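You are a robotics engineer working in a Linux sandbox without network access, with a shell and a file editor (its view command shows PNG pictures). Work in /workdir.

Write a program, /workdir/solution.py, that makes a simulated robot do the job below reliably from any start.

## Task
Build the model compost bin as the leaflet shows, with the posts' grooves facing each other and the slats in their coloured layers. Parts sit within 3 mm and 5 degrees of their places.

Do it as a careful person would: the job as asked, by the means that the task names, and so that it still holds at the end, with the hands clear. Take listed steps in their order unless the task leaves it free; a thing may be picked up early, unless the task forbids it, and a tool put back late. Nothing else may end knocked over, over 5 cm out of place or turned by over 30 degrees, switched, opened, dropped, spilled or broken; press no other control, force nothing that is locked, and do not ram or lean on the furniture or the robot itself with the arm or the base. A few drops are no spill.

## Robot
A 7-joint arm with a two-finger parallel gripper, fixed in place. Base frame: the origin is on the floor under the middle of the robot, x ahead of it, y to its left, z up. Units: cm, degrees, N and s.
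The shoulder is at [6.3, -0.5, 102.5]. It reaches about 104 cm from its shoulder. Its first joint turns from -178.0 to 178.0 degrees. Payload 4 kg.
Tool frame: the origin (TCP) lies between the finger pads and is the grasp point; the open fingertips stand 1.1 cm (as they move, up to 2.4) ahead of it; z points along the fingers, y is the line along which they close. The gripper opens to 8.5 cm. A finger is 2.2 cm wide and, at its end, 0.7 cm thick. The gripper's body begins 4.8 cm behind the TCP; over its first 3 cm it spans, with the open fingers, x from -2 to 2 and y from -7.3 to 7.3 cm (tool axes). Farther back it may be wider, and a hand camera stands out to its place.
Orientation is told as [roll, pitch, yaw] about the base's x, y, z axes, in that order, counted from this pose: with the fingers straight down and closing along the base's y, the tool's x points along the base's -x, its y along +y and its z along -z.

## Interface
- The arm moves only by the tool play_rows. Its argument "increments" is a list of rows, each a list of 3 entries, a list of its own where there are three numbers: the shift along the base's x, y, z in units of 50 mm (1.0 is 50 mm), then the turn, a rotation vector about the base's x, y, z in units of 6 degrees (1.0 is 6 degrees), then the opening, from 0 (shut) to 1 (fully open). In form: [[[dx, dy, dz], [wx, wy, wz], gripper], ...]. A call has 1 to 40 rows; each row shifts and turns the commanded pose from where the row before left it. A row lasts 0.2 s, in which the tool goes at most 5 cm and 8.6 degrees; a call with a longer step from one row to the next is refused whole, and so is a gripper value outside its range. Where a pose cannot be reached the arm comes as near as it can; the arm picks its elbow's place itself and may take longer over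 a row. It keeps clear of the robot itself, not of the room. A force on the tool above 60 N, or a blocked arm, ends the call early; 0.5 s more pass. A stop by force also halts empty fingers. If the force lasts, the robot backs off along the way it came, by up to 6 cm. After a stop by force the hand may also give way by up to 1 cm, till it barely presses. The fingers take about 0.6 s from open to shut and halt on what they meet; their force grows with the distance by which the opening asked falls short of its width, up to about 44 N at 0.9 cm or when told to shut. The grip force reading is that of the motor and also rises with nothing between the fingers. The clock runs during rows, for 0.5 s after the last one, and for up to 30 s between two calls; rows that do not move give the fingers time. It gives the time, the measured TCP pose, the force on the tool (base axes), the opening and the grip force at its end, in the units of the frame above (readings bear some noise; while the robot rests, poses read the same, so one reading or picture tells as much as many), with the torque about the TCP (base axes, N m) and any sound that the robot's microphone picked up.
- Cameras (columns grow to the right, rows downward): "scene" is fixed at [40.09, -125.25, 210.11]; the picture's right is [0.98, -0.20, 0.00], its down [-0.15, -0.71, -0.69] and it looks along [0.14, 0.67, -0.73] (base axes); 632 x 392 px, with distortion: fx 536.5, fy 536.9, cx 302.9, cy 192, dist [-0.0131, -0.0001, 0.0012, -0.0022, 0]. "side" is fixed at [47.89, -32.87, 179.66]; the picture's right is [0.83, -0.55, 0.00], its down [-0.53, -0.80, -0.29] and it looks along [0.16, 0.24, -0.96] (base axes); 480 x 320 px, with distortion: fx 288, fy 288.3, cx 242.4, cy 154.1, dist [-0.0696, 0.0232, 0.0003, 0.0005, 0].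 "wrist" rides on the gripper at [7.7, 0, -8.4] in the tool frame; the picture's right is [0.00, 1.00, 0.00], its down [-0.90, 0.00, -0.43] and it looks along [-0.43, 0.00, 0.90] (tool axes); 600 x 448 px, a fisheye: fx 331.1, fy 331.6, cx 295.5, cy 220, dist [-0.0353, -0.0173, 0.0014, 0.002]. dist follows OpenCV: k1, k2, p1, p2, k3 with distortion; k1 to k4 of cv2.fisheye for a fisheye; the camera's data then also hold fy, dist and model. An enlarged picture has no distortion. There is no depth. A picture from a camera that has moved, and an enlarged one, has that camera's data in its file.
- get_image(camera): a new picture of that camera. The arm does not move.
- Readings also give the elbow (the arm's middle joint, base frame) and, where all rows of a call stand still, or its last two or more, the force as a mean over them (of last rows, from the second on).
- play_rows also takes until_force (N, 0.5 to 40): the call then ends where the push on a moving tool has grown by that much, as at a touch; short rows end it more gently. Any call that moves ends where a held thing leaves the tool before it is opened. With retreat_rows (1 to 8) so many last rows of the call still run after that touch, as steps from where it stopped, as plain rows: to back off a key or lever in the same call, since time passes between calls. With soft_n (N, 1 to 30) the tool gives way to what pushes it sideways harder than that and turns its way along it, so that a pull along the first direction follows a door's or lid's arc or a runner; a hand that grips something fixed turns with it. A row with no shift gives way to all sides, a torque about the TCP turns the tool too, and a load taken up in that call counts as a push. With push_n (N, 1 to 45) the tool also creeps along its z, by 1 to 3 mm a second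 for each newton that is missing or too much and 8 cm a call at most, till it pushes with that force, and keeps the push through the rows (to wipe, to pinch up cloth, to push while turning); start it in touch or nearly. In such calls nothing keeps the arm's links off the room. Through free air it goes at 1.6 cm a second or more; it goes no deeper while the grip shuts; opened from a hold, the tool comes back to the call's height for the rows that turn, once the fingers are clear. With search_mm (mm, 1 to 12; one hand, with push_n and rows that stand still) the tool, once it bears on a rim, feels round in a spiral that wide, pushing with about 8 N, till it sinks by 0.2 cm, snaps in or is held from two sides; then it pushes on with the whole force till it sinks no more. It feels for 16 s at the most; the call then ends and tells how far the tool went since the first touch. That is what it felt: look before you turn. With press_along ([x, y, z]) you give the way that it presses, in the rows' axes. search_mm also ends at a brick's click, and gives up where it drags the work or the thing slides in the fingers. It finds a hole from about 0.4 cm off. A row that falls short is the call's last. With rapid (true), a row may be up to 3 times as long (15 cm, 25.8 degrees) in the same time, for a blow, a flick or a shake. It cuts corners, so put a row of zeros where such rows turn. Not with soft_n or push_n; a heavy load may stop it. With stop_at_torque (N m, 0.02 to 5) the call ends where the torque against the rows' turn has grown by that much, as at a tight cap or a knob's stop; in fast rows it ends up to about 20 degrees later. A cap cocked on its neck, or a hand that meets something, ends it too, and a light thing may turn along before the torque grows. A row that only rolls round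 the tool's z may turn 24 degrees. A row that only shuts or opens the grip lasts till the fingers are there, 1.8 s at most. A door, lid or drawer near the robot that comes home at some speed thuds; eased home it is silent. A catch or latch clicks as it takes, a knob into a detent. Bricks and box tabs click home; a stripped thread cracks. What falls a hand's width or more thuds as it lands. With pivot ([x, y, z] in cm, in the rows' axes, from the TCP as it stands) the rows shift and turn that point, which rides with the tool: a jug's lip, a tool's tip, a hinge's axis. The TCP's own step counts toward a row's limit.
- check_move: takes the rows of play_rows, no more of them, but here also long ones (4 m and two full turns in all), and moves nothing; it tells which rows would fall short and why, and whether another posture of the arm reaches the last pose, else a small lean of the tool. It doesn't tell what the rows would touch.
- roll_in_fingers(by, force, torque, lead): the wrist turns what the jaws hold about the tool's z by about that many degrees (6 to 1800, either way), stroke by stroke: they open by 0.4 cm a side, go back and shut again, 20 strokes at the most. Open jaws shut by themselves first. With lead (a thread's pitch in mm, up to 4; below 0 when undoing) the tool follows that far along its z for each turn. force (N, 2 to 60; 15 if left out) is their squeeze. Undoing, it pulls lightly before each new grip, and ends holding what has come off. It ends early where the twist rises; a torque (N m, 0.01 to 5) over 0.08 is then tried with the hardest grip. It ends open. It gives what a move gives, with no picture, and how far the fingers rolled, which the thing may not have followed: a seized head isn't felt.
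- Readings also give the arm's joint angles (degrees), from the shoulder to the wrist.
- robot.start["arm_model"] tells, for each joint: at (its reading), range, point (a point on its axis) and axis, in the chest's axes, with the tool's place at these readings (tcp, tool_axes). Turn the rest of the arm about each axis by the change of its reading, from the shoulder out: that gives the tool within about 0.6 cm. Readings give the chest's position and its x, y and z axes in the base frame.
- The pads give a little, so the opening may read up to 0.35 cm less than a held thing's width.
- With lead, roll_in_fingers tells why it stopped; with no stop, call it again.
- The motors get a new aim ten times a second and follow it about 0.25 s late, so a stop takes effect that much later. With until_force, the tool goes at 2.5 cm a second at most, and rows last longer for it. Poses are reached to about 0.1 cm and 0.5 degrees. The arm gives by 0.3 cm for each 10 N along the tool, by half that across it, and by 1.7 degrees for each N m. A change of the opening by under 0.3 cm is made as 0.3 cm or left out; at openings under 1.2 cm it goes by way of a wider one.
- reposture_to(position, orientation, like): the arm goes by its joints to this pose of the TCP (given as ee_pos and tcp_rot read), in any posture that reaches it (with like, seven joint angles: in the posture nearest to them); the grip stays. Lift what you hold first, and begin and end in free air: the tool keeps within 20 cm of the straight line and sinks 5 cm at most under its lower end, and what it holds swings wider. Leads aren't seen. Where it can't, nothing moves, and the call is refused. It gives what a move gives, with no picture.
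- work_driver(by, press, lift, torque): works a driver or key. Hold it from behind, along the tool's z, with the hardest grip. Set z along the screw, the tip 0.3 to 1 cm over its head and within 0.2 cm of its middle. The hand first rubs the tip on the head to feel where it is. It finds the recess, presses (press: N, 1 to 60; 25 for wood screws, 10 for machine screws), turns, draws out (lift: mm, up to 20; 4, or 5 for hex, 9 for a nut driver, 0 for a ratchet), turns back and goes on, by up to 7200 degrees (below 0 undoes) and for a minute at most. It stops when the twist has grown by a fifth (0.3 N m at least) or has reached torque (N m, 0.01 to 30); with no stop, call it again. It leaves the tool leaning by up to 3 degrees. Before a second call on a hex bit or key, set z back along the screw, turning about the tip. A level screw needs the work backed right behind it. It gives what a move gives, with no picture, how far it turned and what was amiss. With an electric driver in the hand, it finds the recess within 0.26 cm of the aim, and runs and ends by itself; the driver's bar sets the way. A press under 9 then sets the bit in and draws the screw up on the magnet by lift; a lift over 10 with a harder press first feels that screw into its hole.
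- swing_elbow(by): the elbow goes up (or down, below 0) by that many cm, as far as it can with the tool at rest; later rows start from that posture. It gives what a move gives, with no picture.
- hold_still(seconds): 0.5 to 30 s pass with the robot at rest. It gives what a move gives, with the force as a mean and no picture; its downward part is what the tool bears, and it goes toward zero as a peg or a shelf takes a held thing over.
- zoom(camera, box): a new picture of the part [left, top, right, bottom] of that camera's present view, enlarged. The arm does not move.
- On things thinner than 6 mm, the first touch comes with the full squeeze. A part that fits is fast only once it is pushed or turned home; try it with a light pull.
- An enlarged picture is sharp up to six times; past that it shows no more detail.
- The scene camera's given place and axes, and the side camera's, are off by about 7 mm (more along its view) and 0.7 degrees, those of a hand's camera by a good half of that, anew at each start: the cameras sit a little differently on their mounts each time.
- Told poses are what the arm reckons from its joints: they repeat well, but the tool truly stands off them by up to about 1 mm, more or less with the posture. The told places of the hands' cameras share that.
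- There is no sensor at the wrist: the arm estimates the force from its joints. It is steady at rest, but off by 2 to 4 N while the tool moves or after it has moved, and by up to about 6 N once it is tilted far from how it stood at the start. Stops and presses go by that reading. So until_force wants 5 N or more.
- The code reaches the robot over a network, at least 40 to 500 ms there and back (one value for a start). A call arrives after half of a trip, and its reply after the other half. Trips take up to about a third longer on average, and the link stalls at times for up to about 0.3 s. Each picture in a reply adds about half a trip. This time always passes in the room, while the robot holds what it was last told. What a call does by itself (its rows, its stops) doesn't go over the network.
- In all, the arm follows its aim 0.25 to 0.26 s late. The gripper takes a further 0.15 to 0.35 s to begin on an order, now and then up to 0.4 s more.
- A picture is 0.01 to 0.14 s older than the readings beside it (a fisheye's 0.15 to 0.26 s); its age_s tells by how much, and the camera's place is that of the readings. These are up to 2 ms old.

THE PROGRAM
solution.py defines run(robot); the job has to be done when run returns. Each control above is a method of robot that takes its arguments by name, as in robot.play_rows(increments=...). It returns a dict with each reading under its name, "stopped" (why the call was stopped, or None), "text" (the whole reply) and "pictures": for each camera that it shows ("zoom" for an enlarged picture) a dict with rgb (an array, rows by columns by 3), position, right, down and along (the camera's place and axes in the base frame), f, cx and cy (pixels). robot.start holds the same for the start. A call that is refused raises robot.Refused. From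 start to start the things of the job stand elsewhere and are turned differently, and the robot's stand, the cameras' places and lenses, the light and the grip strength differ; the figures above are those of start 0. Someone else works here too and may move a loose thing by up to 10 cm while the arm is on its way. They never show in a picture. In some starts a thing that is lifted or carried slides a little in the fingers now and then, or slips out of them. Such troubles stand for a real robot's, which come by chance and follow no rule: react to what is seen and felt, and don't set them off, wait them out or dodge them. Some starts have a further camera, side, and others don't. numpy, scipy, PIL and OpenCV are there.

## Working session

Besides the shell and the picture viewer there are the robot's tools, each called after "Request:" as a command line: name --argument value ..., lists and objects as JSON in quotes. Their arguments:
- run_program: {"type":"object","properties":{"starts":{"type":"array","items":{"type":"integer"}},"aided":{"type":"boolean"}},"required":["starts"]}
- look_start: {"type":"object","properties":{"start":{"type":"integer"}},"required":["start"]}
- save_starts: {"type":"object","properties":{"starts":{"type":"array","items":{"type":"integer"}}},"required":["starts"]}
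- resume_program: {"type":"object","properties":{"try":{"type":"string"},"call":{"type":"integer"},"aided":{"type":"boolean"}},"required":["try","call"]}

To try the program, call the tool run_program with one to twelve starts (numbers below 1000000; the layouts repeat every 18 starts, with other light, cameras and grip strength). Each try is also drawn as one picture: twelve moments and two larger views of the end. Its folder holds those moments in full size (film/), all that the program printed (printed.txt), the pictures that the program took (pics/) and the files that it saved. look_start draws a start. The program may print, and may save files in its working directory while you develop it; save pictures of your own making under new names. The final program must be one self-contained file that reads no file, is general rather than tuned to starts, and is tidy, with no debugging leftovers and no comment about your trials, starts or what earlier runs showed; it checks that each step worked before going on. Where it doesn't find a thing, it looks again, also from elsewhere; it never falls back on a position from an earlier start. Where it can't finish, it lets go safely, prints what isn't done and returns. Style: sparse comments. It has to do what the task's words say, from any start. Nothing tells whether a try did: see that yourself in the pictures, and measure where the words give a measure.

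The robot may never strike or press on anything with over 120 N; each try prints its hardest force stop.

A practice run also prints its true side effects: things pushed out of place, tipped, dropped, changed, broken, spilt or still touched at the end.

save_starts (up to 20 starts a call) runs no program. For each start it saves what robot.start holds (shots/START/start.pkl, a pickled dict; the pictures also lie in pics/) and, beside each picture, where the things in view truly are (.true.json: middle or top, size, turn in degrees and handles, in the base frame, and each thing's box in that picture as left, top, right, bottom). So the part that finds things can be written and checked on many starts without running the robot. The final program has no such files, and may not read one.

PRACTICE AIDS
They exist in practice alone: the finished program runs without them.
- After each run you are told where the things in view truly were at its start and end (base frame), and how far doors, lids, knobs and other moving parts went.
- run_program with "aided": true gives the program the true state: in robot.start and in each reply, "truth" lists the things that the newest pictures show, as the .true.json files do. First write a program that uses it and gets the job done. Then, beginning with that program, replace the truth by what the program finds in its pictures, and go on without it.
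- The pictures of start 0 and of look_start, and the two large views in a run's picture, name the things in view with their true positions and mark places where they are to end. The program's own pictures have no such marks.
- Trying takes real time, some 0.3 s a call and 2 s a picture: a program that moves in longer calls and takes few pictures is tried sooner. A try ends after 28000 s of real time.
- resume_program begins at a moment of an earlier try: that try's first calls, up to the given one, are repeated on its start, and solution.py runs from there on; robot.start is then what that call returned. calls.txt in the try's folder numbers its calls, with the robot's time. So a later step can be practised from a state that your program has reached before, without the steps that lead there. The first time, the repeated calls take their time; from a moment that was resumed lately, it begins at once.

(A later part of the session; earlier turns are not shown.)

Request:
run_program --starts '[72,73,74,83,84,86,87,75,76,77,78,79]'

```text
start 72: the program ran to its end; ended at 1214 s after 589 calls; force stops 0; side effects: none; picture: runs/022_start72/film.png
truly, at the start (base frame, cm): compost bin base middle [64.1, -9.5, 75.1], turned -94.0 degrees; brown slat middle [73.5, 11.0, 76.0], turned -90.0 degrees; brown slat middle [78.5, 11.0, 76.0], turned -90.0 degrees; brown slat middle [53.5, 11.0, 76.0], turned -90.0 degrees; brown slat middle [58.5, 11.0, 76.0], turned -90.0 degrees; green slat middle [58.5, 26.7, 76.0], turned -90.0 degrees; green slat middle [63.5, 26.7, 76.0], turned -90.0 degrees; green slat middle [68.5, 26.7, 76.0], turned -90.0 degrees; green slat middle [68.5, 11.0, 76.0], turned -90.0 degrees; yellow slat middle [53.5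, 26.7, 76.0], turned -90.0 degrees; yellow slat middle [78.5, 26.7, 76.0], turned -90.0 degrees; yellow slat middle [63.5, 11.0, 76.0], turned -90.0 degrees; yellow slat middle [73.5, 26.7, 76.0], turned -90.0 degrees; grooved post middle [53.0, -26.0, 79.9], turned -3.0 degrees; grooved post middle [52.7, -32.8, 79.9], turned -93.0 degrees; grooved post middle [52.3, -39.6, 79.9], turned 177.0 degrees
truly, at the end (base frame, cm): compost bin base middle [64.1, -9.5, 75.1], turned -94.0 degrees; brown slat middle [57.1, -9.0, 77.8], turned 86.0 degrees; brown slat middle [71.1, -9.9, 77.8], turned -94.0 degrees; brown slat middle [64.6, -2.5, 77.8], turned 176.0 degrees; brown slat middle [63.7, -16.4, 77.8], turned -4.0 degrees; green slat middle [64.6, -2.5, 81.0], turned 177.0 degrees; green slat middle [63.7, -16.4, 81.0], turned 176.0 degrees; green slat middle [71.1, -9.9, 81.0], turned -94.0 degrees; green slat middle [57.1, -9.1, 81.0], turned -94.0 degrees; yellow slat middle [64.5, -2.5, 84.2], turned 177.0 degrees; yellow slat middle [71.1, -9.9, 84.2], turned 86.0 degrees; yellow slat middle [63.6, -16.4, 84.2], turned 176.0 degrees; yellow slat middle [57.1, -9.1, 84.2], turned 86.0 degrees; grooved post middle [56.7, -16.0, 80.3], turned -3.0 degrees; grooved post middle [71.5, -3.0, 80.3], turned 177.0 degrees; grooved post middle [70.7, -16.9, 80.3], turned 86.0 degrees
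built 19 real 1420 s waiting 990 sim 1214.4 pics 118

start 73: the program ran to its end; ended at 1173 s after 609 calls; force stops 0; side effects: none; picture: runs/022_start73/film.png
truly, at the start (base frame, cm): compost bin base middle [63.2, -10.7, 75.1], turned -90.0 degrees; brown slat middle [68.5, 11.0, 76.0], turned -90.0 degrees; brown slat middle [73.5, 11.0, 76.0], turned -90.0 degrees; brown slat middle [48.5, 11.0, 76.0], turned -90.0 degrees; brown slat middle [53.5, 11.0, 76.0], turned -90.0 degrees; green slat middle [53.5, 26.7, 76.0], turned -90.0 degrees; green slat middle [58.5, 26.7, 76.0], turned -90.0 degrees; green slat middle [63.5, 26.7, 76.0], turned -90.0 degrees; green slat middle [63.5, 11.0, 76.0], turned -90.0 degrees; yellow slat middle [48.5, 26.7, 76.0], turned -90.0 degrees; yellow slat middle [73.5, 26.7, 76.0], turned -90.0 degrees; yellow slat middle [58.5, 11.0, 76.0], turned -90.0 degrees; yellow slat middle [68.5, 26.7, 76.0], turned -90.0 degrees; grooved post middle [48.8, -26.4, 79.9], turned -6.0 degrees; grooved post middle [48.1, -33.2, 79.9], turned -96.0 degrees; grooved post middle [47.3, -39.9, 79.9], turned 174.0 degrees
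truly, at the end (base frame, cm): compost bin base middle [63.2, -10.7, 75.1], turned -90.0 degrees; brown slat middle [70.3, -10.7, 77.8], turned -90.0 degrees; brown slat middle [56.3, -10.8, 77.8], turned 90.0 degrees; brown slat middle [63.2, -3.8, 77.8], turned 0.0 degrees; brown slat middle [63.3, -17.7, 77.8], turned -180.0 degrees; green slat middle [63.2, -3.8, 81.0], turned 0.0 degrees; green slat middle [56.3, -10.8, 81.0], turned -90.0 degrees; green slat middle [70.3, -10.7, 81.0], turned -90.0 degrees; green slat middle [63.3, -17.7, 81.0], turned 0.0 degrees; yellow slat middle [63.3, -17.7, 84.2], turned -180.0 degrees; yellow slat middle [56.3, -10.8, 84.2], turned -90.0 degrees; yellow slat middle [63.2, -3.8, 84.2], turned 0.0 degrees; yellow slat middle [70.3, -10.7, 84.2], turned -90.0 degrees; grooved post middle [56.3, -17.7, 80.3], turned 0.0 degrees; grooved post middle [70.3, -17.7, 80.3], turned 90.0 degrees; grooved post middle [70.2, -3.7, 80.3], turned -180.0 degrees
built 19 real 1387 s waiting 993 sim 1172.5 pics 125

start 74: the program ran to its end; ended at 1458 s after 658 calls; force stops 0; side effects: none; picture: runs/022_start74/film.png
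truly, at the start (base frame, cm): compost bin base middle [58.7, -4.3, 75.1], turned -89.0 degrees; brown slat middle [68.5, 16.0, 76.0], turned -90.0 degrees; brown slat middle [73.5, 16.0, 76.0], turned -90.0 degrees; brown slat middle [48.5, 16.0, 76.0], turned -90.0 degrees; brown slat middle [53.5, 16.0, 76.0], turned -90.0 degrees; green slat middle [53.5, 31.7, 76.0], turned -90.0 degrees; green slat middle [58.5, 31.7, 76.0], turned -90.0 degrees; green slat middle [63.5, 31.7, 76.0], turned -90.0 degrees; green slat middle [63.5, 16.0, 76.0], turned -90.0 degrees; yellow slat middle [48.5, 31.7, 76.0], turned -90.0 degrees; yellow slat middle [73.5, 31.7, 76.0], turned -90.0 degrees; yellow slat middle [58.5, 16.0, 76.0], turned -90.0 degrees; yellow slat middle [68.5, 31.7, 76.0], turned -90.0 degrees; grooved post middle [45.7, -22.7, 79.9], turned 0.0 degrees; grooved post middle [45.7, -29.5, 79.9], turned -90.0 degrees; grooved post middle [45.7, -36.3, 79.9], turned 180.0 degrees
truly, at the end (base frame, cm): compost bin base middle [58.7, -4.4, 75.1], turned -89.0 degrees; brown slat middle [51.7, -4.5, 77.8], turned 91.0 degrees; brown slat middle [65.8, -4.3, 77.8], turned 90.0 degrees; brown slat middle [58.7, 2.6, 77.8], turned -179.0 degrees; brown slat middle [58.9, -11.4, 77.8], turned -179.0 degrees; green slat middle [58.7, 2.6, 81.0], turned -179.0 degrees; green slat middle [65.8, -4.3, 81.0], turned -89.0 degrees; green slat middle [51.8, -4.5, 81.0], turned -89.0 degrees; green slat middle [58.8, -11.4, 81.0], turned -179.0 degrees; yellow slat middle [58.6, 2.6, 84.2], turned 1.0 degrees; yellow slat middle [65.8, -4.3, 84.2], turned -90.0 degrees; yellow slat middle [51.7, -4.4, 84.2], turned 91.0 degrees; yellow slat middle [58.8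, -11.4, 84.2], turned -179.0 degrees; grooved post middle [51.8, -11.4, 80.3], turned 1.0 degrees; grooved post middle [65.8, -11.3, 80.3], turned 91.0 degrees; grooved post middle [51.6, 2.6, 80.3], turned -89.0 degrees
trouble: cannot see how the brown slat is held
trouble: cannot see how the brown slat is held
built 19 real 1613 s waiting 1208 sim 1458.0 pics 142

start 83: the program ran to its end; ended at 1316 s after 643 calls; force stops 0; side effects: none; picture: runs/022_start83/film.png
truly, at the start (base frame, cm): compost bin base middle [60.8, -4.2, 75.1], turned -90.0 degrees; brown slat middle [67.9, 15.3, 76.0], turned -92.0 degrees; brown slat middle [72.9, 15.1, 76.0], turned -92.0 degrees; brown slat middle [47.9, 15.9, 76.0], turned -92.0 degrees; brown slat middle [52.9, 15.7, 76.0], turned -92.0 degrees; green slat middle [53.4, 31.4, 76.0], turned -92.0 degrees; green slat middle [58.4, 31.3, 76.0], turned -92.0 degrees; green slat middle [63.4, 31.1, 76.0], turned -92.0 degrees; green slat middle [62.9, 15.4, 76.0], turned -92.0 degrees; yellow slat middle [48.4, 31.6, 76.0], turned -92.0 degrees; yellow slat middle [73.4, 30.8, 76.0], turned -92.0 degrees; yellow slat middle [57.9, 15.6, 76.0], turned -92.0 degrees; yellow slat middle [68.4, 31.0, 76.0], turned -92.0 degrees; grooved post middle [48.2, -23.4, 79.9], turned 3.0 degrees; grooved post middle [48.5, -30.2, 79.9], turned -87.0 degrees; grooved post middle [48.8, -37.0, 79.9], turned -177.0 degrees
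truly, at the end (base frame, cm): compost bin base middle [60.8, -4.2, 75.1], turned -90.0 degrees; brown slat middle [67.9, -4.2, 77.8], turned -90.0 degrees; brown slat middle [53.8, -4.2, 77.8], turned 90.0 degrees; brown slat middle [60.9, -11.2, 77.8], turned -180.0 degrees; brown slat middle [60.9, 2.8, 77.8], turned 0.0 degrees; green slat middle [60.9, 2.7, 81.0], turned 0.0 degrees; green slat middle [67.9, -4.3, 81.0], turned -90.0 degrees; green slat middle [53.8, -4.3, 81.0], turned -90.0 degrees; green slat middle [60.8, -11.2, 81.0], turned -180.0 degrees; yellow slat middle [60.8, -11.2, 84.2], turned -180.0 degrees; yellow slat middle [53.8, -4.2, 84.2], turned 90.0 degrees; yellow slat middle [67.9, -4.2, 84.2], turned -90.0 degrees; yellow slat middle [60.9, 2.8, 84.2], turned -180.0 degrees; grooved post middle [53.8, 2.7, 80.3], turned -90.0 degrees; grooved post middle [67.9, -11.2, 80.3], turned 90.0 degrees; grooved post middle [53.8, -11.2, 80.3], turned 0.0 degrees
trouble: the lid is not where it was
built 19 real 1547 s waiting 1105 sim 1316.3 pics 134

start 84: the program ran to its end; ended at 1868 s after 868 calls; force stops 0; side effects: none; picture: runs/022_start84/film.png
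truly, at the start (base frame, cm): compost bin base middle [63.0, -16.5, 75.1], turned -87.0 degrees; brown slat middle [68.3, 5.2, 76.0], turned -93.0 degrees; brown slat middle [73.3, 4.9, 76.0], turned -93.0 degrees; brown slat middle [48.3, 6.2, 76.0], turned -93.0 degrees; brown slat middle [53.3, 5.9, 76.0], turned -93.0 degrees; green slat middle [54.1, 21.6, 76.0], turned -93.0 degrees; green slat middle [59.1, 21.4, 76.0], turned -93.0 degrees; green slat middle [64.1, 21.1, 76.0], turned -93.0 degrees; green slat middle [63.3, 5.4, 76.0], turned -93.0 degrees; yellow slat middle [49.1, 21.9, 76.0], turned -93.0 degrees; yellow slat middle [74.0, 20.6, 76.0], turned -93.0 degrees; yellow slat middle [58.3, 5.7, 76.0], turned -93.0 degrees; yellow slat middle [69.1, 20.9, 76.0], turned -93.0 degrees; grooved post middle [48.5, -32.9, 79.9], turned -1.0 degrees; grooved post middle [48.4, -39.7, 79.9], turned -91.0 degrees; grooved post middle [48.3, -46.5, 79.9], turned 179.0 degrees
truly, at the end (base frame, cm): compost bin base middle [65.3, -16.4, 75.1], turned -89.0 degrees; brown slat middle [65.5, -23.4, 77.8], turned 1.0 degrees; brown slat middle [72.3, -16.3, 77.8], turned 91.0 degrees; brown slat middle [65.3, -9.4, 77.8], turned 1.0 degrees; brown slat middle [58.3, -16.5, 77.8], turned -89.0 degrees; green slat middle [58.4, -16.4, 81.0], turned -89.0 degrees; green slat middle [72.3, -16.2, 81.0], turned 91.0 degrees; green slat middle [65.5, -23.3, 81.0], turned -179.0 degrees; yellow slat middle [72.4, -16.2, 84.2], turned 90.0 degrees; yellow slat middle [65.2, -9.4, 84.2], turned -179.0 degrees; yellow slat middle [65.4, -23.3, 84.2], turned 1.0 degrees; yellow slat middle [58.3, -16.4, 84.2], turned -89.0 degrees; grooved post middle [58.2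, -9.5, 80.3], turned -89.0 degrees; grooved post middle [58.4, -23.5, 80.3], turned 1.0 degrees; grooved post middle [72.4, -23.3, 80.3], turned 91.0 degrees; grooved post middle [72.3, -9.3, 80.3], turned -179.0 degrees
trouble: the socket is not where it was
trouble: cannot see how the post is held
trouble: the post is not where it was
trouble: the tube is not where it was
trouble: a part slipped out of the fingers
built 19 real 1846 s waiting 1362 sim 1867.6 pics 191

start 86: the program ran to its end; ended at 1223 s after 608 calls; force stops 0; side effects: none; picture: runs/022_start86/film.png
truly, at the start (base frame, cm): compost bin base middle [65.0, -20.6, 75.1], turned -86.0 degrees; brown slat middle [73.5, 1.0, 76.0], turned -90.0 degrees; brown slat middle [78.5, 1.0, 76.0], turned -90.0 degrees; brown slat middle [53.5, 1.0, 76.0], turned -90.0 degrees; brown slat middle [58.5, 1.0, 76.0], turned -90.0 degrees; green slat middle [58.5, 16.7, 76.0], turned -90.0 degrees; green slat middle [63.5, 16.7, 76.0], turned -90.0 degrees; green slat middle [68.5, 16.7, 76.0], turned -90.0 degrees; green slat middle [68.5, 1.0, 76.0], turned -90.0 degrees; yellow slat middle [53.5, 16.7, 76.0], turned -90.0 degrees; yellow slat middle [78.5, 16.7, 76.0], turned -90.0 degrees; yellow slat middle [63.5, 1.0, 76.0], turned -90.0 degrees; yellow slat middle [73.5, 16.7, 76.0], turned -90.0 degrees; grooved post middle [52.7, -36.8, 79.9], turned 0.0 degrees; grooved post middle [52.6, -43.6, 79.9], turned -90.0 degrees; grooved post middle [52.6, -50.4, 79.9], turned 180.0 degrees
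truly, at the end (base frame, cm): compost bin base middle [65.0, -20.6, 75.1], turned -86.0 degrees; brown slat middle [58.0, -21.2, 77.8], turned 94.0 degrees; brown slat middle [65.5, -27.6, 77.8], turned -176.0 degrees; brown slat middle [72.0, -20.1, 77.8], turned 94.0 degrees; brown slat middle [64.5, -13.7, 77.8], turned -175.0 degrees; green slat middle [71.9, -20.2, 81.0], turned 95.0 degrees; green slat middle [64.4, -13.7, 81.0], turned -175.0 degrees; green slat middle [58.1, -21.2, 81.0], turned -86.0 degrees; green slat middle [65.5, -27.7, 81.0], turned -176.0 degrees; yellow slat middle [58.0, -21.2, 84.2], turned -85.0 degrees; yellow slat middle [72.0, -20.1, 84.2], turned 95.0 degrees; yellow slat middle [65.5, -27.7, 84.2], turned -175.0 degrees; yellow slat middle [64.4, -13.7, 84.2], turned 5.0 degrees; grooved post middle [58.6, -28.2, 80.3], turned 3.0 degrees; grooved post middle [57.5, -14.2, 80.3], turned -86.0 degrees; grooved post middle [71.4, -13.1, 80.3], turned -175.0 degrees
built 19 real 1427 s waiting 1004 sim 1223.0 pics 118

start 87: the program ran to its end; ended at 1483 s after 648 calls; force stops 0; side effects: none; picture: runs/022_start87/film.png
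truly, at the start (base frame, cm): compost bin base middle [54.4, -14.2, 75.1], turned -90.0 degrees; brown slat middle [63.5, 6.0, 76.0], turned -90.0 degrees; brown slat middle [68.5, 6.0, 76.0], turned -90.0 degrees; brown slat middle [43.5, 6.0, 76.0], turned -90.0 degrees; brown slat middle [48.5, 6.0, 76.0], turned -90.0 degrees; green slat middle [48.5, 21.7, 76.0], turned -90.0 degrees; green slat middle [53.5, 21.7, 76.0], turned -90.0 degrees; green slat middle [58.5, 21.7, 76.0], turned -90.0 degrees; green slat middle [58.5, 6.0, 76.0], turned -90.0 degrees; yellow slat middle [43.5, 21.7, 76.0], turned -90.0 degrees; yellow slat middle [68.5, 21.7, 76.0], turned -90.0 degrees; yellow slat middle [53.5, 6.0, 76.0], turned -90.0 degrees; yellow slat middle [63.5, 21.7, 76.0], turned -90.0 degrees; grooved post middle [43.3, -33.1, 79.9], turned -1.0 degrees; grooved post middle [43.2, -39.9, 79.9], turned -91.0 degrees; grooved post middle [43.1, -46.7, 79.9], turned 179.0 degrees
truly, at the end (base frame, cm): compost bin base middle [54.4, -14.2, 75.1], turned -90.0 degrees; brown slat middle [47.4, -14.2, 77.8], turned 90.0 degrees; brown slat middle [61.4, -14.2, 77.8], turned -90.0 degrees; brown slat middle [54.4, -21.2, 77.8], turned 180.0 degrees; brown slat middle [54.4, -7.2, 77.8], turned -180.0 degrees; green slat middle [54.3, -7.2, 81.0], turned 0.0 degrees; green slat middle [54.4, -21.2, 81.0], turned 0.0 degrees; green slat middle [47.3, -14.2, 81.0], turned -90.0 degrees; green slat middle [61.4, -14.2, 81.0], turned 90.0 degrees; yellow slat middle [54.4, -21.2, 84.2], turned 0.0 degrees; yellow slat middle [47.3, -14.2, 84.2], turned -90.0 degrees; yellow slat middle [54.3, -7.2, 84.2], turned 0.0 degrees; yellow slat middle [61.3,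 -14.1, 84.2], turned 90.0 degrees; grooved post middle [47.4, -21.2, 80.3], turned 0.0 degrees; grooved post middle [61.4, -21.2, 80.3], turned 90.0 degrees; grooved post middle [47.4, -7.2, 80.3], turned -90.0 degrees
built 19 real 1633 s waiting 1150 sim 1483.1 pics 130

start 75: the program ran to its end; ended at 1366 s after 649 calls; force stops 0; side effects: none; picture: runs/022_start75/film.png
truly, at the start (base frame, cm): compost bin base middle [56.6, -9.6, 75.1], turned 90.0 degrees; brown slat middle [68.5, 11.0, 76.0], turned -90.0 degrees; brown slat middle [73.5, 11.0, 76.0], turned -90.0 degrees; brown slat middle [48.5, 11.0, 76.0], turned -90.0 degrees; brown slat middle [53.5, 11.0, 76.0], turned -90.0 degrees; green slat middle [53.5, 26.7, 76.0], turned -90.0 degrees; green slat middle [58.5, 26.7, 76.0], turned -90.0 degrees; green slat middle [63.5, 26.7, 76.0], turned -90.0 degrees; green slat middle [63.5, 11.0, 76.0], turned -90.0 degrees; yellow slat middle [48.5, 26.7, 76.0], turned -90.0 degrees; yellow slat middle [73.5, 26.7, 76.0], turned -90.0 degrees; yellow slat middle [58.5, 11.0, 76.0], turned -90.0 degrees; yellow slat middle [68.5, 26.7, 76.0], turned -90.0 degrees; grooved post middle [48.4, -27.2, 79.9], turned -4.0 degrees; grooved post middle [48.0, -34.0, 79.9], turned -94.0 degrees; grooved post middle [47.5, -40.8, 79.9], turned 176.0 degrees
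truly, at the end (base frame, cm): compost bin base middle [56.6, -9.6, 75.1], turned 90.0 degrees; brown slat middle [63.6, -9.5, 77.8], turned 90.0 degrees; brown slat middle [49.6, -9.7, 77.8], turned 91.0 degrees; brown slat middle [56.6, -2.6, 77.8], turned -179.0 degrees; brown slat middle [56.7, -16.6, 77.8], turned 1.0 degrees; green slat middle [56.6, -2.7, 81.0], turned 1.0 degrees; green slat middle [63.6, -9.6, 81.0], turned -89.0 degrees; green slat middle [49.6, -9.7, 81.0], turned 91.0 degrees; green slat middle [56.7, -16.7, 81.0], turned -179.0 degrees; yellow slat middle [56.7, -16.6, 84.2], turned -179.0 degrees; yellow slat middle [49.6, -9.7, 84.2], turned -89.0 degrees; yellow slat middle [56.5, -2.7, 84.2], turned -180.0 degrees; yellow slat middle [63.6, -9.5, 84.2], turned 91.0 degrees; grooved post middle [49.7, -16.7, 80.3], turned 0.0 degrees; grooved post middle [49.5, -2.7, 80.3], turned -90.0 degrees; grooved post middle [63.6, -2.6, 80.3], turned -179.0 degrees
trouble: a part slipped out of the fingers
built 19 real 1517 s waiting 1123 sim 1365.5 pics 135

start 76: the program ran to its end; ended at 1401 s after 673 calls; force stops 0; side effects: none; picture: runs/022_start76/film.png
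truly, at the start (base frame, cm): compost bin base middle [53.7, -14.7, 75.1], turned -93.0 degrees; brown slat middle [63.5, 6.0, 76.0], turned -90.0 degrees; brown slat middle [68.5, 6.0, 76.0], turned -90.0 degrees; brown slat middle [43.5, 6.0, 76.0], turned -90.0 degrees; brown slat middle [48.5, 6.0, 76.0], turned -90.0 degrees; green slat middle [48.5, 21.7, 76.0], turned -90.0 degrees; green slat middle [53.5, 21.7, 76.0], turned -90.0 degrees; green slat middle [58.5, 21.7, 76.0], turned -90.0 degrees; green slat middle [58.5, 6.0, 76.0], turned -90.0 degrees; yellow slat middle [43.5, 21.7, 76.0], turned -90.0 degrees; yellow slat middle [68.5, 21.7, 76.0], turned -90.0 degrees; yellow slat middle [53.5, 6.0, 76.0], turned -90.0 degrees; yellow slat middle [63.5, 21.7, 76.0], turned -90.0 degrees; grooved post middle [41.9, -31.9, 79.9], turned -2.0 degrees; grooved post middle [41.6, -38.7, 79.9], turned -92.0 degrees; grooved post middle [41.4, -45.5, 79.9], turned 178.0 degrees
truly, at the end (base frame, cm): compost bin base middle [53.7, -14.7, 75.1], turned -93.0 degrees; brown slat middle [46.7, -14.4, 77.8], turned -93.0 degrees; brown slat middle [60.7, -15.1, 77.8], turned -93.0 degrees; brown slat middle [53.4, -21.7, 77.8], turned -3.0 degrees; brown slat middle [54.0, -7.8, 77.8], turned 177.0 degrees; green slat middle [54.0, -7.7, 81.0], turned -3.0 degrees; green slat middle [53.3, -21.7, 81.0], turned 177.0 degrees; green slat middle [46.7, -14.4, 81.0], turned 87.0 degrees; green slat middle [60.7, -15.0, 81.0], turned -93.0 degrees; yellow slat middle [54.1, -7.7, 84.2], turned -3.0 degrees; yellow slat middle [46.7, -14.4, 84.2], turned -93.0 degrees; yellow slat middle [53.3, -21.7, 84.2], turned 177.0 degrees; yellow slat middle [60.7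, -15.1, 84.2], turned 87.0 degrees; grooved post middle [47.0, -7.4, 80.3], turned -93.0 degrees; grooved post middle [60.3, -22.1, 80.3], turned 87.0 degrees; grooved post middle [46.3, -21.4, 80.3], turned -3.0 degrees
trouble: the brown slat has shifted too far in the fingers
built 19 real 1595 s waiting 1130 sim 1400.5 pics 139

start 77: the program ran to its end; ended at 1334 s after 578 calls; force stops 0; side effects: none; picture: runs/022_start77/film.png
truly, at the start (base frame, cm): compost bin base middle [57.1, 0.0, 75.1], turned -89.0 degrees; brown slat middle [63.5, 21.0, 76.0], turned -90.0 degrees; brown slat middle [68.5, 21.0, 76.0], turned -90.0 degrees; brown slat middle [43.5, 21.0, 76.0], turned -90.0 degrees; brown slat middle [48.5, 21.0, 76.0], turned -90.0 degrees; green slat middle [48.5, 36.7, 76.0], turned -90.0 degrees; green slat middle [53.5, 36.7, 76.0], turned -90.0 degrees; green slat middle [58.5, 36.7, 76.0], turned -90.0 degrees; green slat middle [58.5, 21.0, 76.0], turned -90.0 degrees; yellow slat middle [43.5, 36.7, 76.0], turned -90.0 degrees; yellow slat middle [68.5, 36.7, 76.0], turned -90.0 degrees; yellow slat middle [53.5, 21.0, 76.0], turned -90.0 degrees; yellow slat middle [63.5, 36.7, 76.0], turned -90.0 degrees; grooved post middle [41.9, -16.3, 79.9], turned -3.0 degrees; grooved post middle [41.5, -23.1, 79.9], turned -93.0 degrees; grooved post middle [41.1, -29.9, 79.9], turned 177.0 degrees
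truly, at the end (base frame, cm): compost bin base middle [57.1, 0.0, 75.1], turned -89.0 degrees; brown slat middle [64.2, 0.2, 77.8], turned 91.0 degrees; brown slat middle [50.2, -0.1, 77.8], turned 91.0 degrees; brown slat middle [57.1, 7.0, 77.8], turned -179.0 degrees; brown slat middle [57.3, -7.0, 77.8], turned -179.0 degrees; green slat middle [57.1, 7.1, 81.0], turned -179.0 degrees; green slat middle [64.1, 0.1, 81.0], turned -89.0 degrees; green slat middle [50.2, -0.1, 81.0], turned -89.0 degrees; green slat middle [57.3, -7.0, 81.0], turned 1.0 degrees; yellow slat middle [64.2, 0.2, 84.2], turned -89.0 degrees; yellow slat middle [57.1, 7.0, 84.2], turned -179.0 degrees; yellow slat middle [57.2, -6.9, 84.2], turned 1.0 degrees; yellow slat middle [50.2, -0.1, 84.2], turned -89.0 degrees; grooved post middle [50.2, -7.1, 80.3], turned 1.0 degrees; grooved post middle [64.2, -6.9, 80.3], turned 91.0 degrees; grooved post middle [64.1, 7.1, 80.3], turned -179.0 degrees
built 19 real 1462 s waiting 1050 sim 1333.7 pics 117

start 78: the program ran to its end; ended at 1275 s after 568 calls; force stops 0; side effects: none; picture: runs/022_start78/film.png
truly, at the start (base frame, cm): compost bin base middle [49.1, -5.3, 75.1], turned -175.0 degrees; brown slat middle [63.5, 16.0, 76.0], turned -90.0 degrees; brown slat middle [68.5, 16.0, 76.0], turned -90.0 degrees; brown slat middle [43.5, 16.0, 76.0], turned -90.0 degrees; brown slat middle [48.5, 16.0, 76.0], turned -90.0 degrees; green slat middle [48.5, 31.7, 76.0], turned -90.0 degrees; green slat middle [53.5, 31.7, 76.0], turned -90.0 degrees; green slat middle [58.5, 31.7, 76.0], turned -90.0 degrees; green slat middle [58.5, 16.0, 76.0], turned -90.0 degrees; yellow slat middle [43.5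, 31.7, 76.0], turned -90.0 degrees; yellow slat middle [68.5, 31.7, 76.0], turned -90.0 degrees; yellow slat middle [53.5, 16.0, 76.0], turned -90.0 degrees; yellow slat middle [63.5, 31.7, 76.0], turned -90.0 degrees; grooved post middle [44.2, -22.0, 79.9], turned 1.0 degrees; grooved post middle [44.3, -28.8, 79.9], turned -89.0 degrees; grooved post middle [44.4, -35.6, 79.9], turned -179.0 degrees
truly, at the end (base frame, cm): compost bin base middle [49.1, -5.3, 75.1], turned -175.0 degrees; brown slat middle [56.1, -4.7, 77.8], turned 95.0 degrees; brown slat middle [42.2, -6.0, 77.8], turned 96.0 degrees; brown slat middle [48.5, 1.7, 77.8], turned -175.0 degrees; brown slat middle [49.8, -12.3, 77.8], turned -175.0 degrees; green slat middle [48.5, 1.6, 81.0], turned 5.0 degrees; green slat middle [56.1, -4.8, 81.0], turned -85.0 degrees; green slat middle [42.2, -6.0, 81.0], turned -85.0 degrees; green slat middle [49.8, -12.3, 81.0], turned 5.0 degrees; yellow slat middle [56.1, -4.8, 84.2], turned 95.0 degrees; yellow slat middle [42.2, -6.0, 84.2], turned -85.0 degrees; yellow slat middle [48.5, 1.6, 84.2], turned -175.0 degrees; yellow slat middle [49.8, -12.4, 84.2], turned -175.0 degrees; grooved post middle [41.5, 1.0, 80.3], turned -85.0 degrees; grooved post middle [56.8, -11.7, 80.3], turned 95.0 degrees; grooved post middle [55.5, 2.3, 80.3], turned -174.0 degrees
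built 19 real 1484 s waiting 1063 sim 1274.8 pics 119

start 79: the program ran to its end; ended at 1344 s after 629 calls; force stops 0; side effects: none; picture: runs/022_start79/film.png
truly, at the start (base frame, cm): compost bin base middle [52.3, -9.0, 75.1], turned -175.0 degrees; brown slat middle [58.5, 11.0, 76.0], turned -90.0 degrees; brown slat middle [63.5, 11.0, 76.0], turned -90.0 degrees; brown slat middle [38.5, 11.0, 76.0], turned -90.0 degrees; brown slat middle [43.5, 11.0, 76.0], turned -90.0 degrees; green slat middle [43.5, 26.7, 76.0], turned -90.0 degrees; green slat middle [48.5, 26.7, 76.0], turned -90.0 degrees; green slat middle [53.5, 26.7, 76.0], turned -90.0 degrees; green slat middle [53.5, 11.0, 76.0], turned -90.0 degrees; yellow slat middle [38.5, 26.7, 76.0], turned -90.0 degrees; yellow slat middle [63.5, 26.7, 76.0], turned -90.0 degrees; yellow slat middle [48.5, 11.0, 76.0], turned -90.0 degrees; yellow slat middle [58.5, 26.7, 76.0], turned -90.0 degrees; grooved post middle [38.7, -25.9, 79.9], turned -8.0 degrees; grooved post middle [37.7, -32.6, 79.9], turned -98.0 degrees; grooved post middle [36.8, -39.3, 79.9], turned 172.0 degrees
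truly, at the end (base frame, cm): compost bin base middle [52.3, -9.0, 75.1], turned -175.0 degrees; brown slat middle [59.3, -8.4, 77.8], turned -85.0 degrees; brown slat middle [45.3, -9.7, 77.8], turned -85.0 degrees; brown slat middle [51.6, -2.1, 77.8], turned -175.0 degrees; brown slat middle [53.0, -16.0, 77.8], turned -174.0 degrees; green slat middle [51.7, -2.1, 81.0], turned 5.0 degrees; green slat middle [45.3, -9.7, 81.0], turned -85.0 degrees; green slat middle [59.3, -8.4, 81.0], turned -84.0 degrees; green slat middle [53.0, -16.0, 81.0], turned -174.0 degrees; yellow slat middle [45.4, -9.6, 84.2], turned -84.0 degrees; yellow slat middle [59.3, -8.4, 84.2], turned -85.0 degrees; yellow slat middle [53.0, -16.0, 84.2], turned 6.0 degrees; yellow slat middle [51.7, -2.1, 84.2], turned -175.0 degrees; grooved post middle [44.7, -2.7, 80.3], turned -85.0 degrees; grooved post middle [59.9, -15.3, 80.3], turned 95.0 degrees; grooved post middle [58.6, -1.5, 80.3], turned -174.0 degrees
built 19 real 1550 s waiting 1110 sim 1344.2 pics 128
```

```bash
cd /workdir; grep -v "^        colour\|^      colour\|elbow\|^  (refit" runs/022_start84/log.txt | cut -c1-190 | sed -n 1,110p
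```

```text
calibration 7 (array([-0.04, -0.34, -0.52, -0.09, -0.46,  0.18]), array([ 63.06, -16.49,  76.21]), np.float64(3.235313780385042), 0.009262291246626947)
spots thermometer [(array([ 71.4, -36.2]), 0.311), (array([ 66.4, -36.6]), 0.282), (array([ 78.4, -57.4]), 0.054), (array([ 41.2, -62.8]), 0.052), (array([ 41.4, -59. ]), 0.035)]
  [001] thermometer share 0.63 shot 22 [ 71.16 -36.32  77.11] -12.5 moved [-0.06  0.08  0.15 -3.63  0.81  2.01]
   keep thermometer 0.63 gap 0.11 [ 68.64 -36.45  76.48] [ 0.23  0.01 -0.97] [0.97 0.05 0.24] 
  [002] survey ['base', 'brown slat', 'brown slat', 'brown slat', 'brown slat', 'green slat', 'green slat', 'green slat', 'green slat', 'holder', 'lid', 'post', 'post', 'post', 'post', 'rack
== ('post', 2) post [ 48.16 -53.27  79.94] z0 cost 0.0 leans -0 0 w 2.4 [0.   0.   8.99] t 168.5 real 400 call 68
  [003] refit post share 1.00 shot 23 [ 48.13 -53.22  74.36] -1.0 moved [-0.02  0.05 -0.03  0.24 -0.1  -0.33]
  [004] refit post share 1.00 shot 24 [ 48.16 -53.18  74.4 ] -0.9 moved [ 0.03  0.04  0.04  0.03 -0.07  0.14]
  closed 2.4 36.6 [-1.9 -2.3  0.8] [ 0.05 -0.04 -0.01  0.07 -0.17  0.03]
   carry 34 heights 3.0 4.0 4.7
  [005] refit socket share 0.82 shot 25 [69.66 -9.15 76.23] -176.6 moved [ 0.01 -0.04  0.    0.    0.    0.12]
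  [006] grip post share 0.98 shot 26 [73.22 -8.97 78.77] -176.7 moved [-0.01 -0.02 -0.04 -0.26  0.21  0.05]
   settled 0 0.019
    h 1.05 [ 0.03  0.   -0.11 -0.21  0.23 -0.1 ] [-3.1 -1.2  1.8] [0.19, -0.41, 0.18]
    h -0.25 [ 0.03 -0.02  0.25 -0.2   0.13 -0.1 ] [-3.2 -2.5  8.1] [0.24, -0.27, 0.34]
  lowered to 0.06 (0, 0)
  [007] refit post share 1.00 shot 27 [69.7  -9.1  74.82] -176.8 moved [ 0.04  0.05  0.09  0.02 -0.03 -0.15]
  adopted ('post', 2) 0.10 [ 0.05  0.01  0.09  0.02 -0.03 -0.03]
== ('post', 1) post [ 48.29 -46.47  79.96] z0 cost 0.0 leans 0 0 w 2.4 [0.   0.   8.99] t 220.7 real 449 call 90
  [008] refit post share 1.00 shot 28 [ 48.29 -46.52  74.39] 179.0 moved [-0.01 -0.05 -0.02 -0.01  0.02 -0.18]
  [009] refit post share 1.00 shot 29 [ 48.27 -46.53  74.37] 179.0 moved [-0.02 -0.01 -0.01 -0.02  0.06 -0.03]
  closed 2.4 36.6 [-2.1  0.3  3.2] [ 0.08  0.   -0.04  0.05  0.19 -0.13]
   carry 23 heights 3.0 4.2 4.7
   off [ 0.13  0.02 -0.1 ] [0.19 0.21 0.16] [-24.7  67.5 -12.9  23.8  11.8  89.6  23. ]
  [010] refit socket share 0.82 shot 30 [ 70.4  -23.12  76.2 ] 93.3 moved [-0.04 -0.04  0.   -0.   -0.    0.07]
  [011] grip post share 1.00 shot 31 [ 70.54 -26.57  78.73] 92.9 moved [-0.02  0.02 -0.01  0.37 -0.44  0.03]
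   settled 5 0.024
    h 1.05 [-0.08 -0.06  0.08 -0.03 -0.06 -0.44] [-3.4 -0.4 -0.6] [-0.04, -0.37, 0.12]
    h -0.25 [-0.07 -0.03  0.43 -0.03 -0.06 -0.44] [-4.5 -0.8  7.1] [0.43, -0.29, 0.16]
  lowered to 0.12 (0, 0)
  [012] refit post share 1.00 shot 32 [ 70.46 -23.16  74.82] 93.0 moved [ 0.06 -0.04  0.12 -0.03 -0.03 -0.35]
  adopted ('post', 1) 0.15 [ 0.02 -0.08  0.12 -0.03 -0.03 -0.28]
== ('post', 3) post [ 48.41 -39.67  79.95] z0 cost 0.0 leans -0 0 w 2.4 [0.   0.   8.99] t 274.2 real 508 call 117
  [013] refit post share 1.00 shot 33 [ 48.36 -39.65  74.36] -90.7 moved [-0.07  0.01 -0.05  0.09  0.11  0.5 ]
  [014] refit post share 1.00 shot 34 [ 48.37 -39.62  74.4 ] -91.0 moved [ 0.01  0.03  0.04  0.05  0.   -0.26]
  closed 2.4 36.8 [-1.5  0.1  2.4] [-0.01 -0.05  0.11 -0.3   0.03 -0.05]
   carry 25 heights 3.0 4.0 6.0
   off [-0.07 -0.05  0.14] [-0.1  -0.01 -0.34] [ -6.9  39.7   6.3  80.9  -4.4  59.7 -73.1]
  [015] refit socket share 0.75 shot 35 [55.67 -9.89 76.23] -86.9 moved [-0.01 -0.    0.    0.   -0.   -0.12]
  [016] grip post share 0.96 shot 36 [59.18 -9.61 78.74] -86.7 moved [-0.08  0.01 -0.03  0.24 -0.19  0.05]
   settled 7 0.025
   !! t 321.1 stopped in row 5: the force on the tool changed by as much as was asked; the commanded pose now lies on the row's line, as far along as the tool got []
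    h 1.05 [0. 0. 0. 0. 0. 0.] [-4.2  0.4  2.6] [0.06, -0.66, 0.01]
  lowered to 2.28 (0, 0)
   off [-0.59  0.03 -0.45] [ 0.21  1.77 -0.97] [ -6.3  40.9   7.4  80.   -5.   61.5 -73.4]
   off [ 0.18  0.   -0.12] [-0.08 -0.44 -0.17] [ -6.3  40.    7.2  80.8  -5.1  59.3 -72.6]
  [017] refit socket share 0.29 shot 37 [55.68 -9.43 76.23] -84.7 moved [ 0.01  0.47  0.   -0.    0.    2.23]
  [018] refit socket share 0.45 shot 37 [56.46 -9.4  76.23] -89.3 moved [ 0.79  0.5   0.    0.    0.   -2.4 ]
   off [ 0.36 -0.09  0.51] [-0.25 -0.96  0.94] [ -2.4  32.7   7.2  88.3  -4.2  58.5 -75.3]
  [019] refit socket share 0.25 shot 38 [55.7  -9.72 76.23] -89.4 moved [ 0.03  0.17  0.    0.    0.   -2.52]
  [020] refit socket share 0.32 shot 38 [56.48 -9.44 76.23] -89.3 moved [ 0.81  0.45  0.    0.   -0.   -2.39]
TROUBLE the socket is not where it was t 330.6 call 148 [55.46 -6.02 90.36]
     tight 0.34 loose 0.49 [-0.02  0.03  0.02 -0.71 17.62  0.18]
  [021] grip post share 0.34 shot 39 [55.47 -5.92 83.8 ] -86.9 moved [ 0.04  0.02 -0.02 -0.06  0.01  0.08]
TROUBLE cannot see how the post is held t 335.0 call 151 [55.49 -6.   92.85]
     tight 0.29 loose 0.47 [-0.18  0.02 -0.28 -0.47 16.98  0.15]
  [022] grip post share 0.47 shot 40 [55.46 -7.93 86.84] -86.9 moved [-0.18  0.02 -0.28 -0.47 16.98  0.15]
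== rest z0 [ 48.43 -39.66] post [ 48.35 -39.67  79.91] z0 cost 8.6 leans 0 -17 w 2.5 [0.61 0.03 8.68] t 340.5 real 582 call 154
   carry 25 heights 3.0 4.0 12.5
  [023] refit socket share 0.75 shot 41 [ 48.39 -39.7   75.2 ] -91.0 moved [-0.04 -0.04  0.   -0.   -0.    0.29]
     tight 0.27 loose 0.51 [ 0.14 -0.04  0.25 -0.26 19.33  0.02]
  [024] grip post share 0.51 shot 42 [ 51.8  -42.13  77.83] -91.1 moved [ 0.14 -0.04  0.25 -0.26 19.33  0.02]
   carry 7 heights 2.0 17.7 18.0
   settled 1 0.018
    h -0.25 [ 0.03  0.02  0.11 -0.22 -0.16 -0.05] [-0.8 -1.9  1.9] [0.09, 0.01, 0.17]
  lowered to -0.22 (0, 0)
  [025] refit base share 0.27 shot 48 [ 63.03 -16.38  76.21] 0.9 moved [-0.02  0.1   0.    0.    0.   -2.35]
  [026] refit base share 0.91 shot 48 [ 65.31 -16.36  76.21] 0.6 moved [ 2.25  0.12  0.    0.   -0.   -2.59]
   off [0.05 0.08 0.14] [-0.06 -0.08 -0.03] [-43.9  19.2   1.3  92.3  -4.3  42.6   8.1]
spots post [(array([ 48.6, -40.2]), 2.252), (array([ 48.6, -36.4]), 2.124), (array([ 44.6, -33.2]), 1.936), (array([ 39. , -31.8]), 1.896)]
   lump post [ 48.6  -40.2   80.76] shots 56 60 (array([ 42.31, -32.84,  76.65]), array([-0.9 ,  0.29, -0.34]))
   lump post [ 42.31 -32.84  79.55] shots 60 63 (array([ 41.84, -32.56,  76.23]), array([-0.95,  0.24, -0.2 ]))
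  [027] examine post share 0.92 shot 63 [ 46.88 -33.93  76.75] -179.4 moved [  -0.03   -0.06    0.04 -169.7    43.31  -35.12]
   keep post 0.92 gap -0.66 [ 41.61 -32.56  75.66] [-0.2  -0.    0.98] [-0.95  0.25 -0.2 ] 
  [028] survey ['base', 'brown slat', 'brown slat', 'brown slat', 'brown slat', 'green slat', 'green slat', 'green slat', 'green slat', 'holder', 'lid', 'post', 'post', 'post', 'post', 'rack
== rest z90 [ 57.31 -22.  ] post [ 41.61 -32.56  75.66] z101 cost 15.3 leans -3 10 w 2.4 [ 2.06 -0.    9.24] t 484.2 real 717 call 230
   off [-0.09  0.03 -0.13] [-0.17 -0.08  0.17] [ -20.    32.    39.2   89.2  -24.5   67.8 -129. ]
  [029] refit post share 0.95 shot 64 [ 46.9  -33.92  76.69] -179.3 moved [ 0.02  0.   -0.06  0.01  0.05  0.06]
  [030] refit post share 0.94 shot 65 [ 46.92 -33.94  76.63] -179.5 moved [ 0.01 -0.02 -0.05 -0.04  0.08  0.02]
  closed 2.4 37.2 [-1.6  0.4  1.9] [ 0.05 -0.    0.14 -0.18 -0.13  0.01]
   carry 25 heights 3.5 4.1 12.8
   off [ 0.02 -0.1   0.15] [ 0.1   0.1  -0.08] [-45.4  55.8 -50.6  81.5  34.1  62.4  82.2]
     tight 0.86 loose 0.86 [-0.03  0.01 -0.03 -0.12 -0.12  0.28]
  [031] grip post share 0.86 shot 66 [ 57.3  -22.    80.56] 85.5 moved [-0.03  0.01 -0.03 -0.12 -0.1   0.28]
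    h -0.25 [ 0.06  0.06  0.24 -0.3   0.03  0.12] [-2.1  0.2  5.6] [0.14, -0.33, 0.13]
  lowered to -0.03 (0, 0)
   lump post [ 57.31 -16.45  81.76] shots 66 70 (array([ 57.37, -16.35,  78.69]), array([ 0.  , -1.  , -0.01]))
  [032] examine post share 0.88 shot 70 [ 57.41 -21.9   77.46] -141.4 moved [ -0.03   0.01   0.03  -0.7  178.72   1.39]
   keep post 0.88 gap 0.02 [ 57.39 -16.35  77.48] [-0.01 -0.    1.  ] [-0.  1.  0.] 
== ('post', 3) post [ 57.39 -16.35  77.48] z90 cost 5.8 leans -30 60 w 2.4 [ 1.81 -0.   10.64] t 574.0 real 796 call 265
  [033] refit post share 0.98 shot 71 [ 57.4  -21.83  77.42] -140.8 moved [-0.01  0.07 -0.04 -0.01  0.01 -0.01]
  [034] refit post share 0.96 shot 72 [ 57.41 -21.96  77.35] -119.5 moved [ 0.01 -0.13 -0.06  0.12  0.09  0.01]
  closed 2.4 36.9 [-1.7  2.4  3.1] [ 0.02  0.05  0.08 -0.14  0.04 -0.03]
   carry 9 heights 4.0 5.1 6.0
  [035] refit socket share 0.50 shot 73 [58.25 -9.42 76.23] -89.4 moved [ 0.02  0.02  0.    0.   -0.   -0.  ]
  [036] refit socket share 0.64 shot 73 [58.23 -9.44 76.23] -90.7 moved [-0.   -0.    0.    0.    0.   -1.39]
     tight 0.88 loose 0.95 [-0.07  0.01  0.2   0.09 -0.7  -0.18]
  [037] grip post share 0.95 shot 74 [58.19 -5.44 78.6 ] -89.2 moved [-0.07  0.01  0.2   0.09 -0.7  -0.18]
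   settled 0 0.008
    h 1.05 [-0.   -0.02  0.02 -0.1  -0.21  0.05] [-1.5 -3.   1.6] [-0.26, 0.12, 0.14]
    h -0.25 [-0.01 -0.03  0.32  0.1  -0.21  0.15] [-1.4 -1.3  7.1] [-0.47, 0.3, 0.35]
  lowered to -0.01 (0, 0)
  [038] refit post share 1.00 shot 75 [58.26 -9.37 74.79] -89.3 moved [0.01 0.05 0.06 0.05 0.03 0.11]
  adopted ('post', 3) 0.10 [0.03 0.07 0.06 0.05 0.03 0.1 ]
== ('post', 0) post [ 48.52 -32.86  79.97] z0 cost 0.0 leans 0 0 w 2.4 [0.   0.   8.99] t 628.7 real 844 call 288
  [039] refit post share 0.34 shot 76 [ 48.31 -32.33  74.46] 179.2 moved [  -0.23    0.53    0.04    0.37    0.09 -179.9 ]
  [040] refit post share 0.38 shot 76 [ 48.3  -33.03  74.47] -1.4 moved [-0.24 -0.17  0.06  0.    0.01 -0.49]
  [041] refit post share 0.15 shot 77 [ 48.75 -32.23  74.42] -91.3 moved [  0.21   0.63   0.     0.41  -0.12 -90.45]
  [042] refit post share 0.27 shot 77 [ 49.65 -31.77  74.42] -172.0 moved [   1.12    1.09   -0.      0.26    0.1  -171.17]
TROUBLE the post is not where it was t 643.2 call 294 [ 44.49 -29.25  91.42]
```

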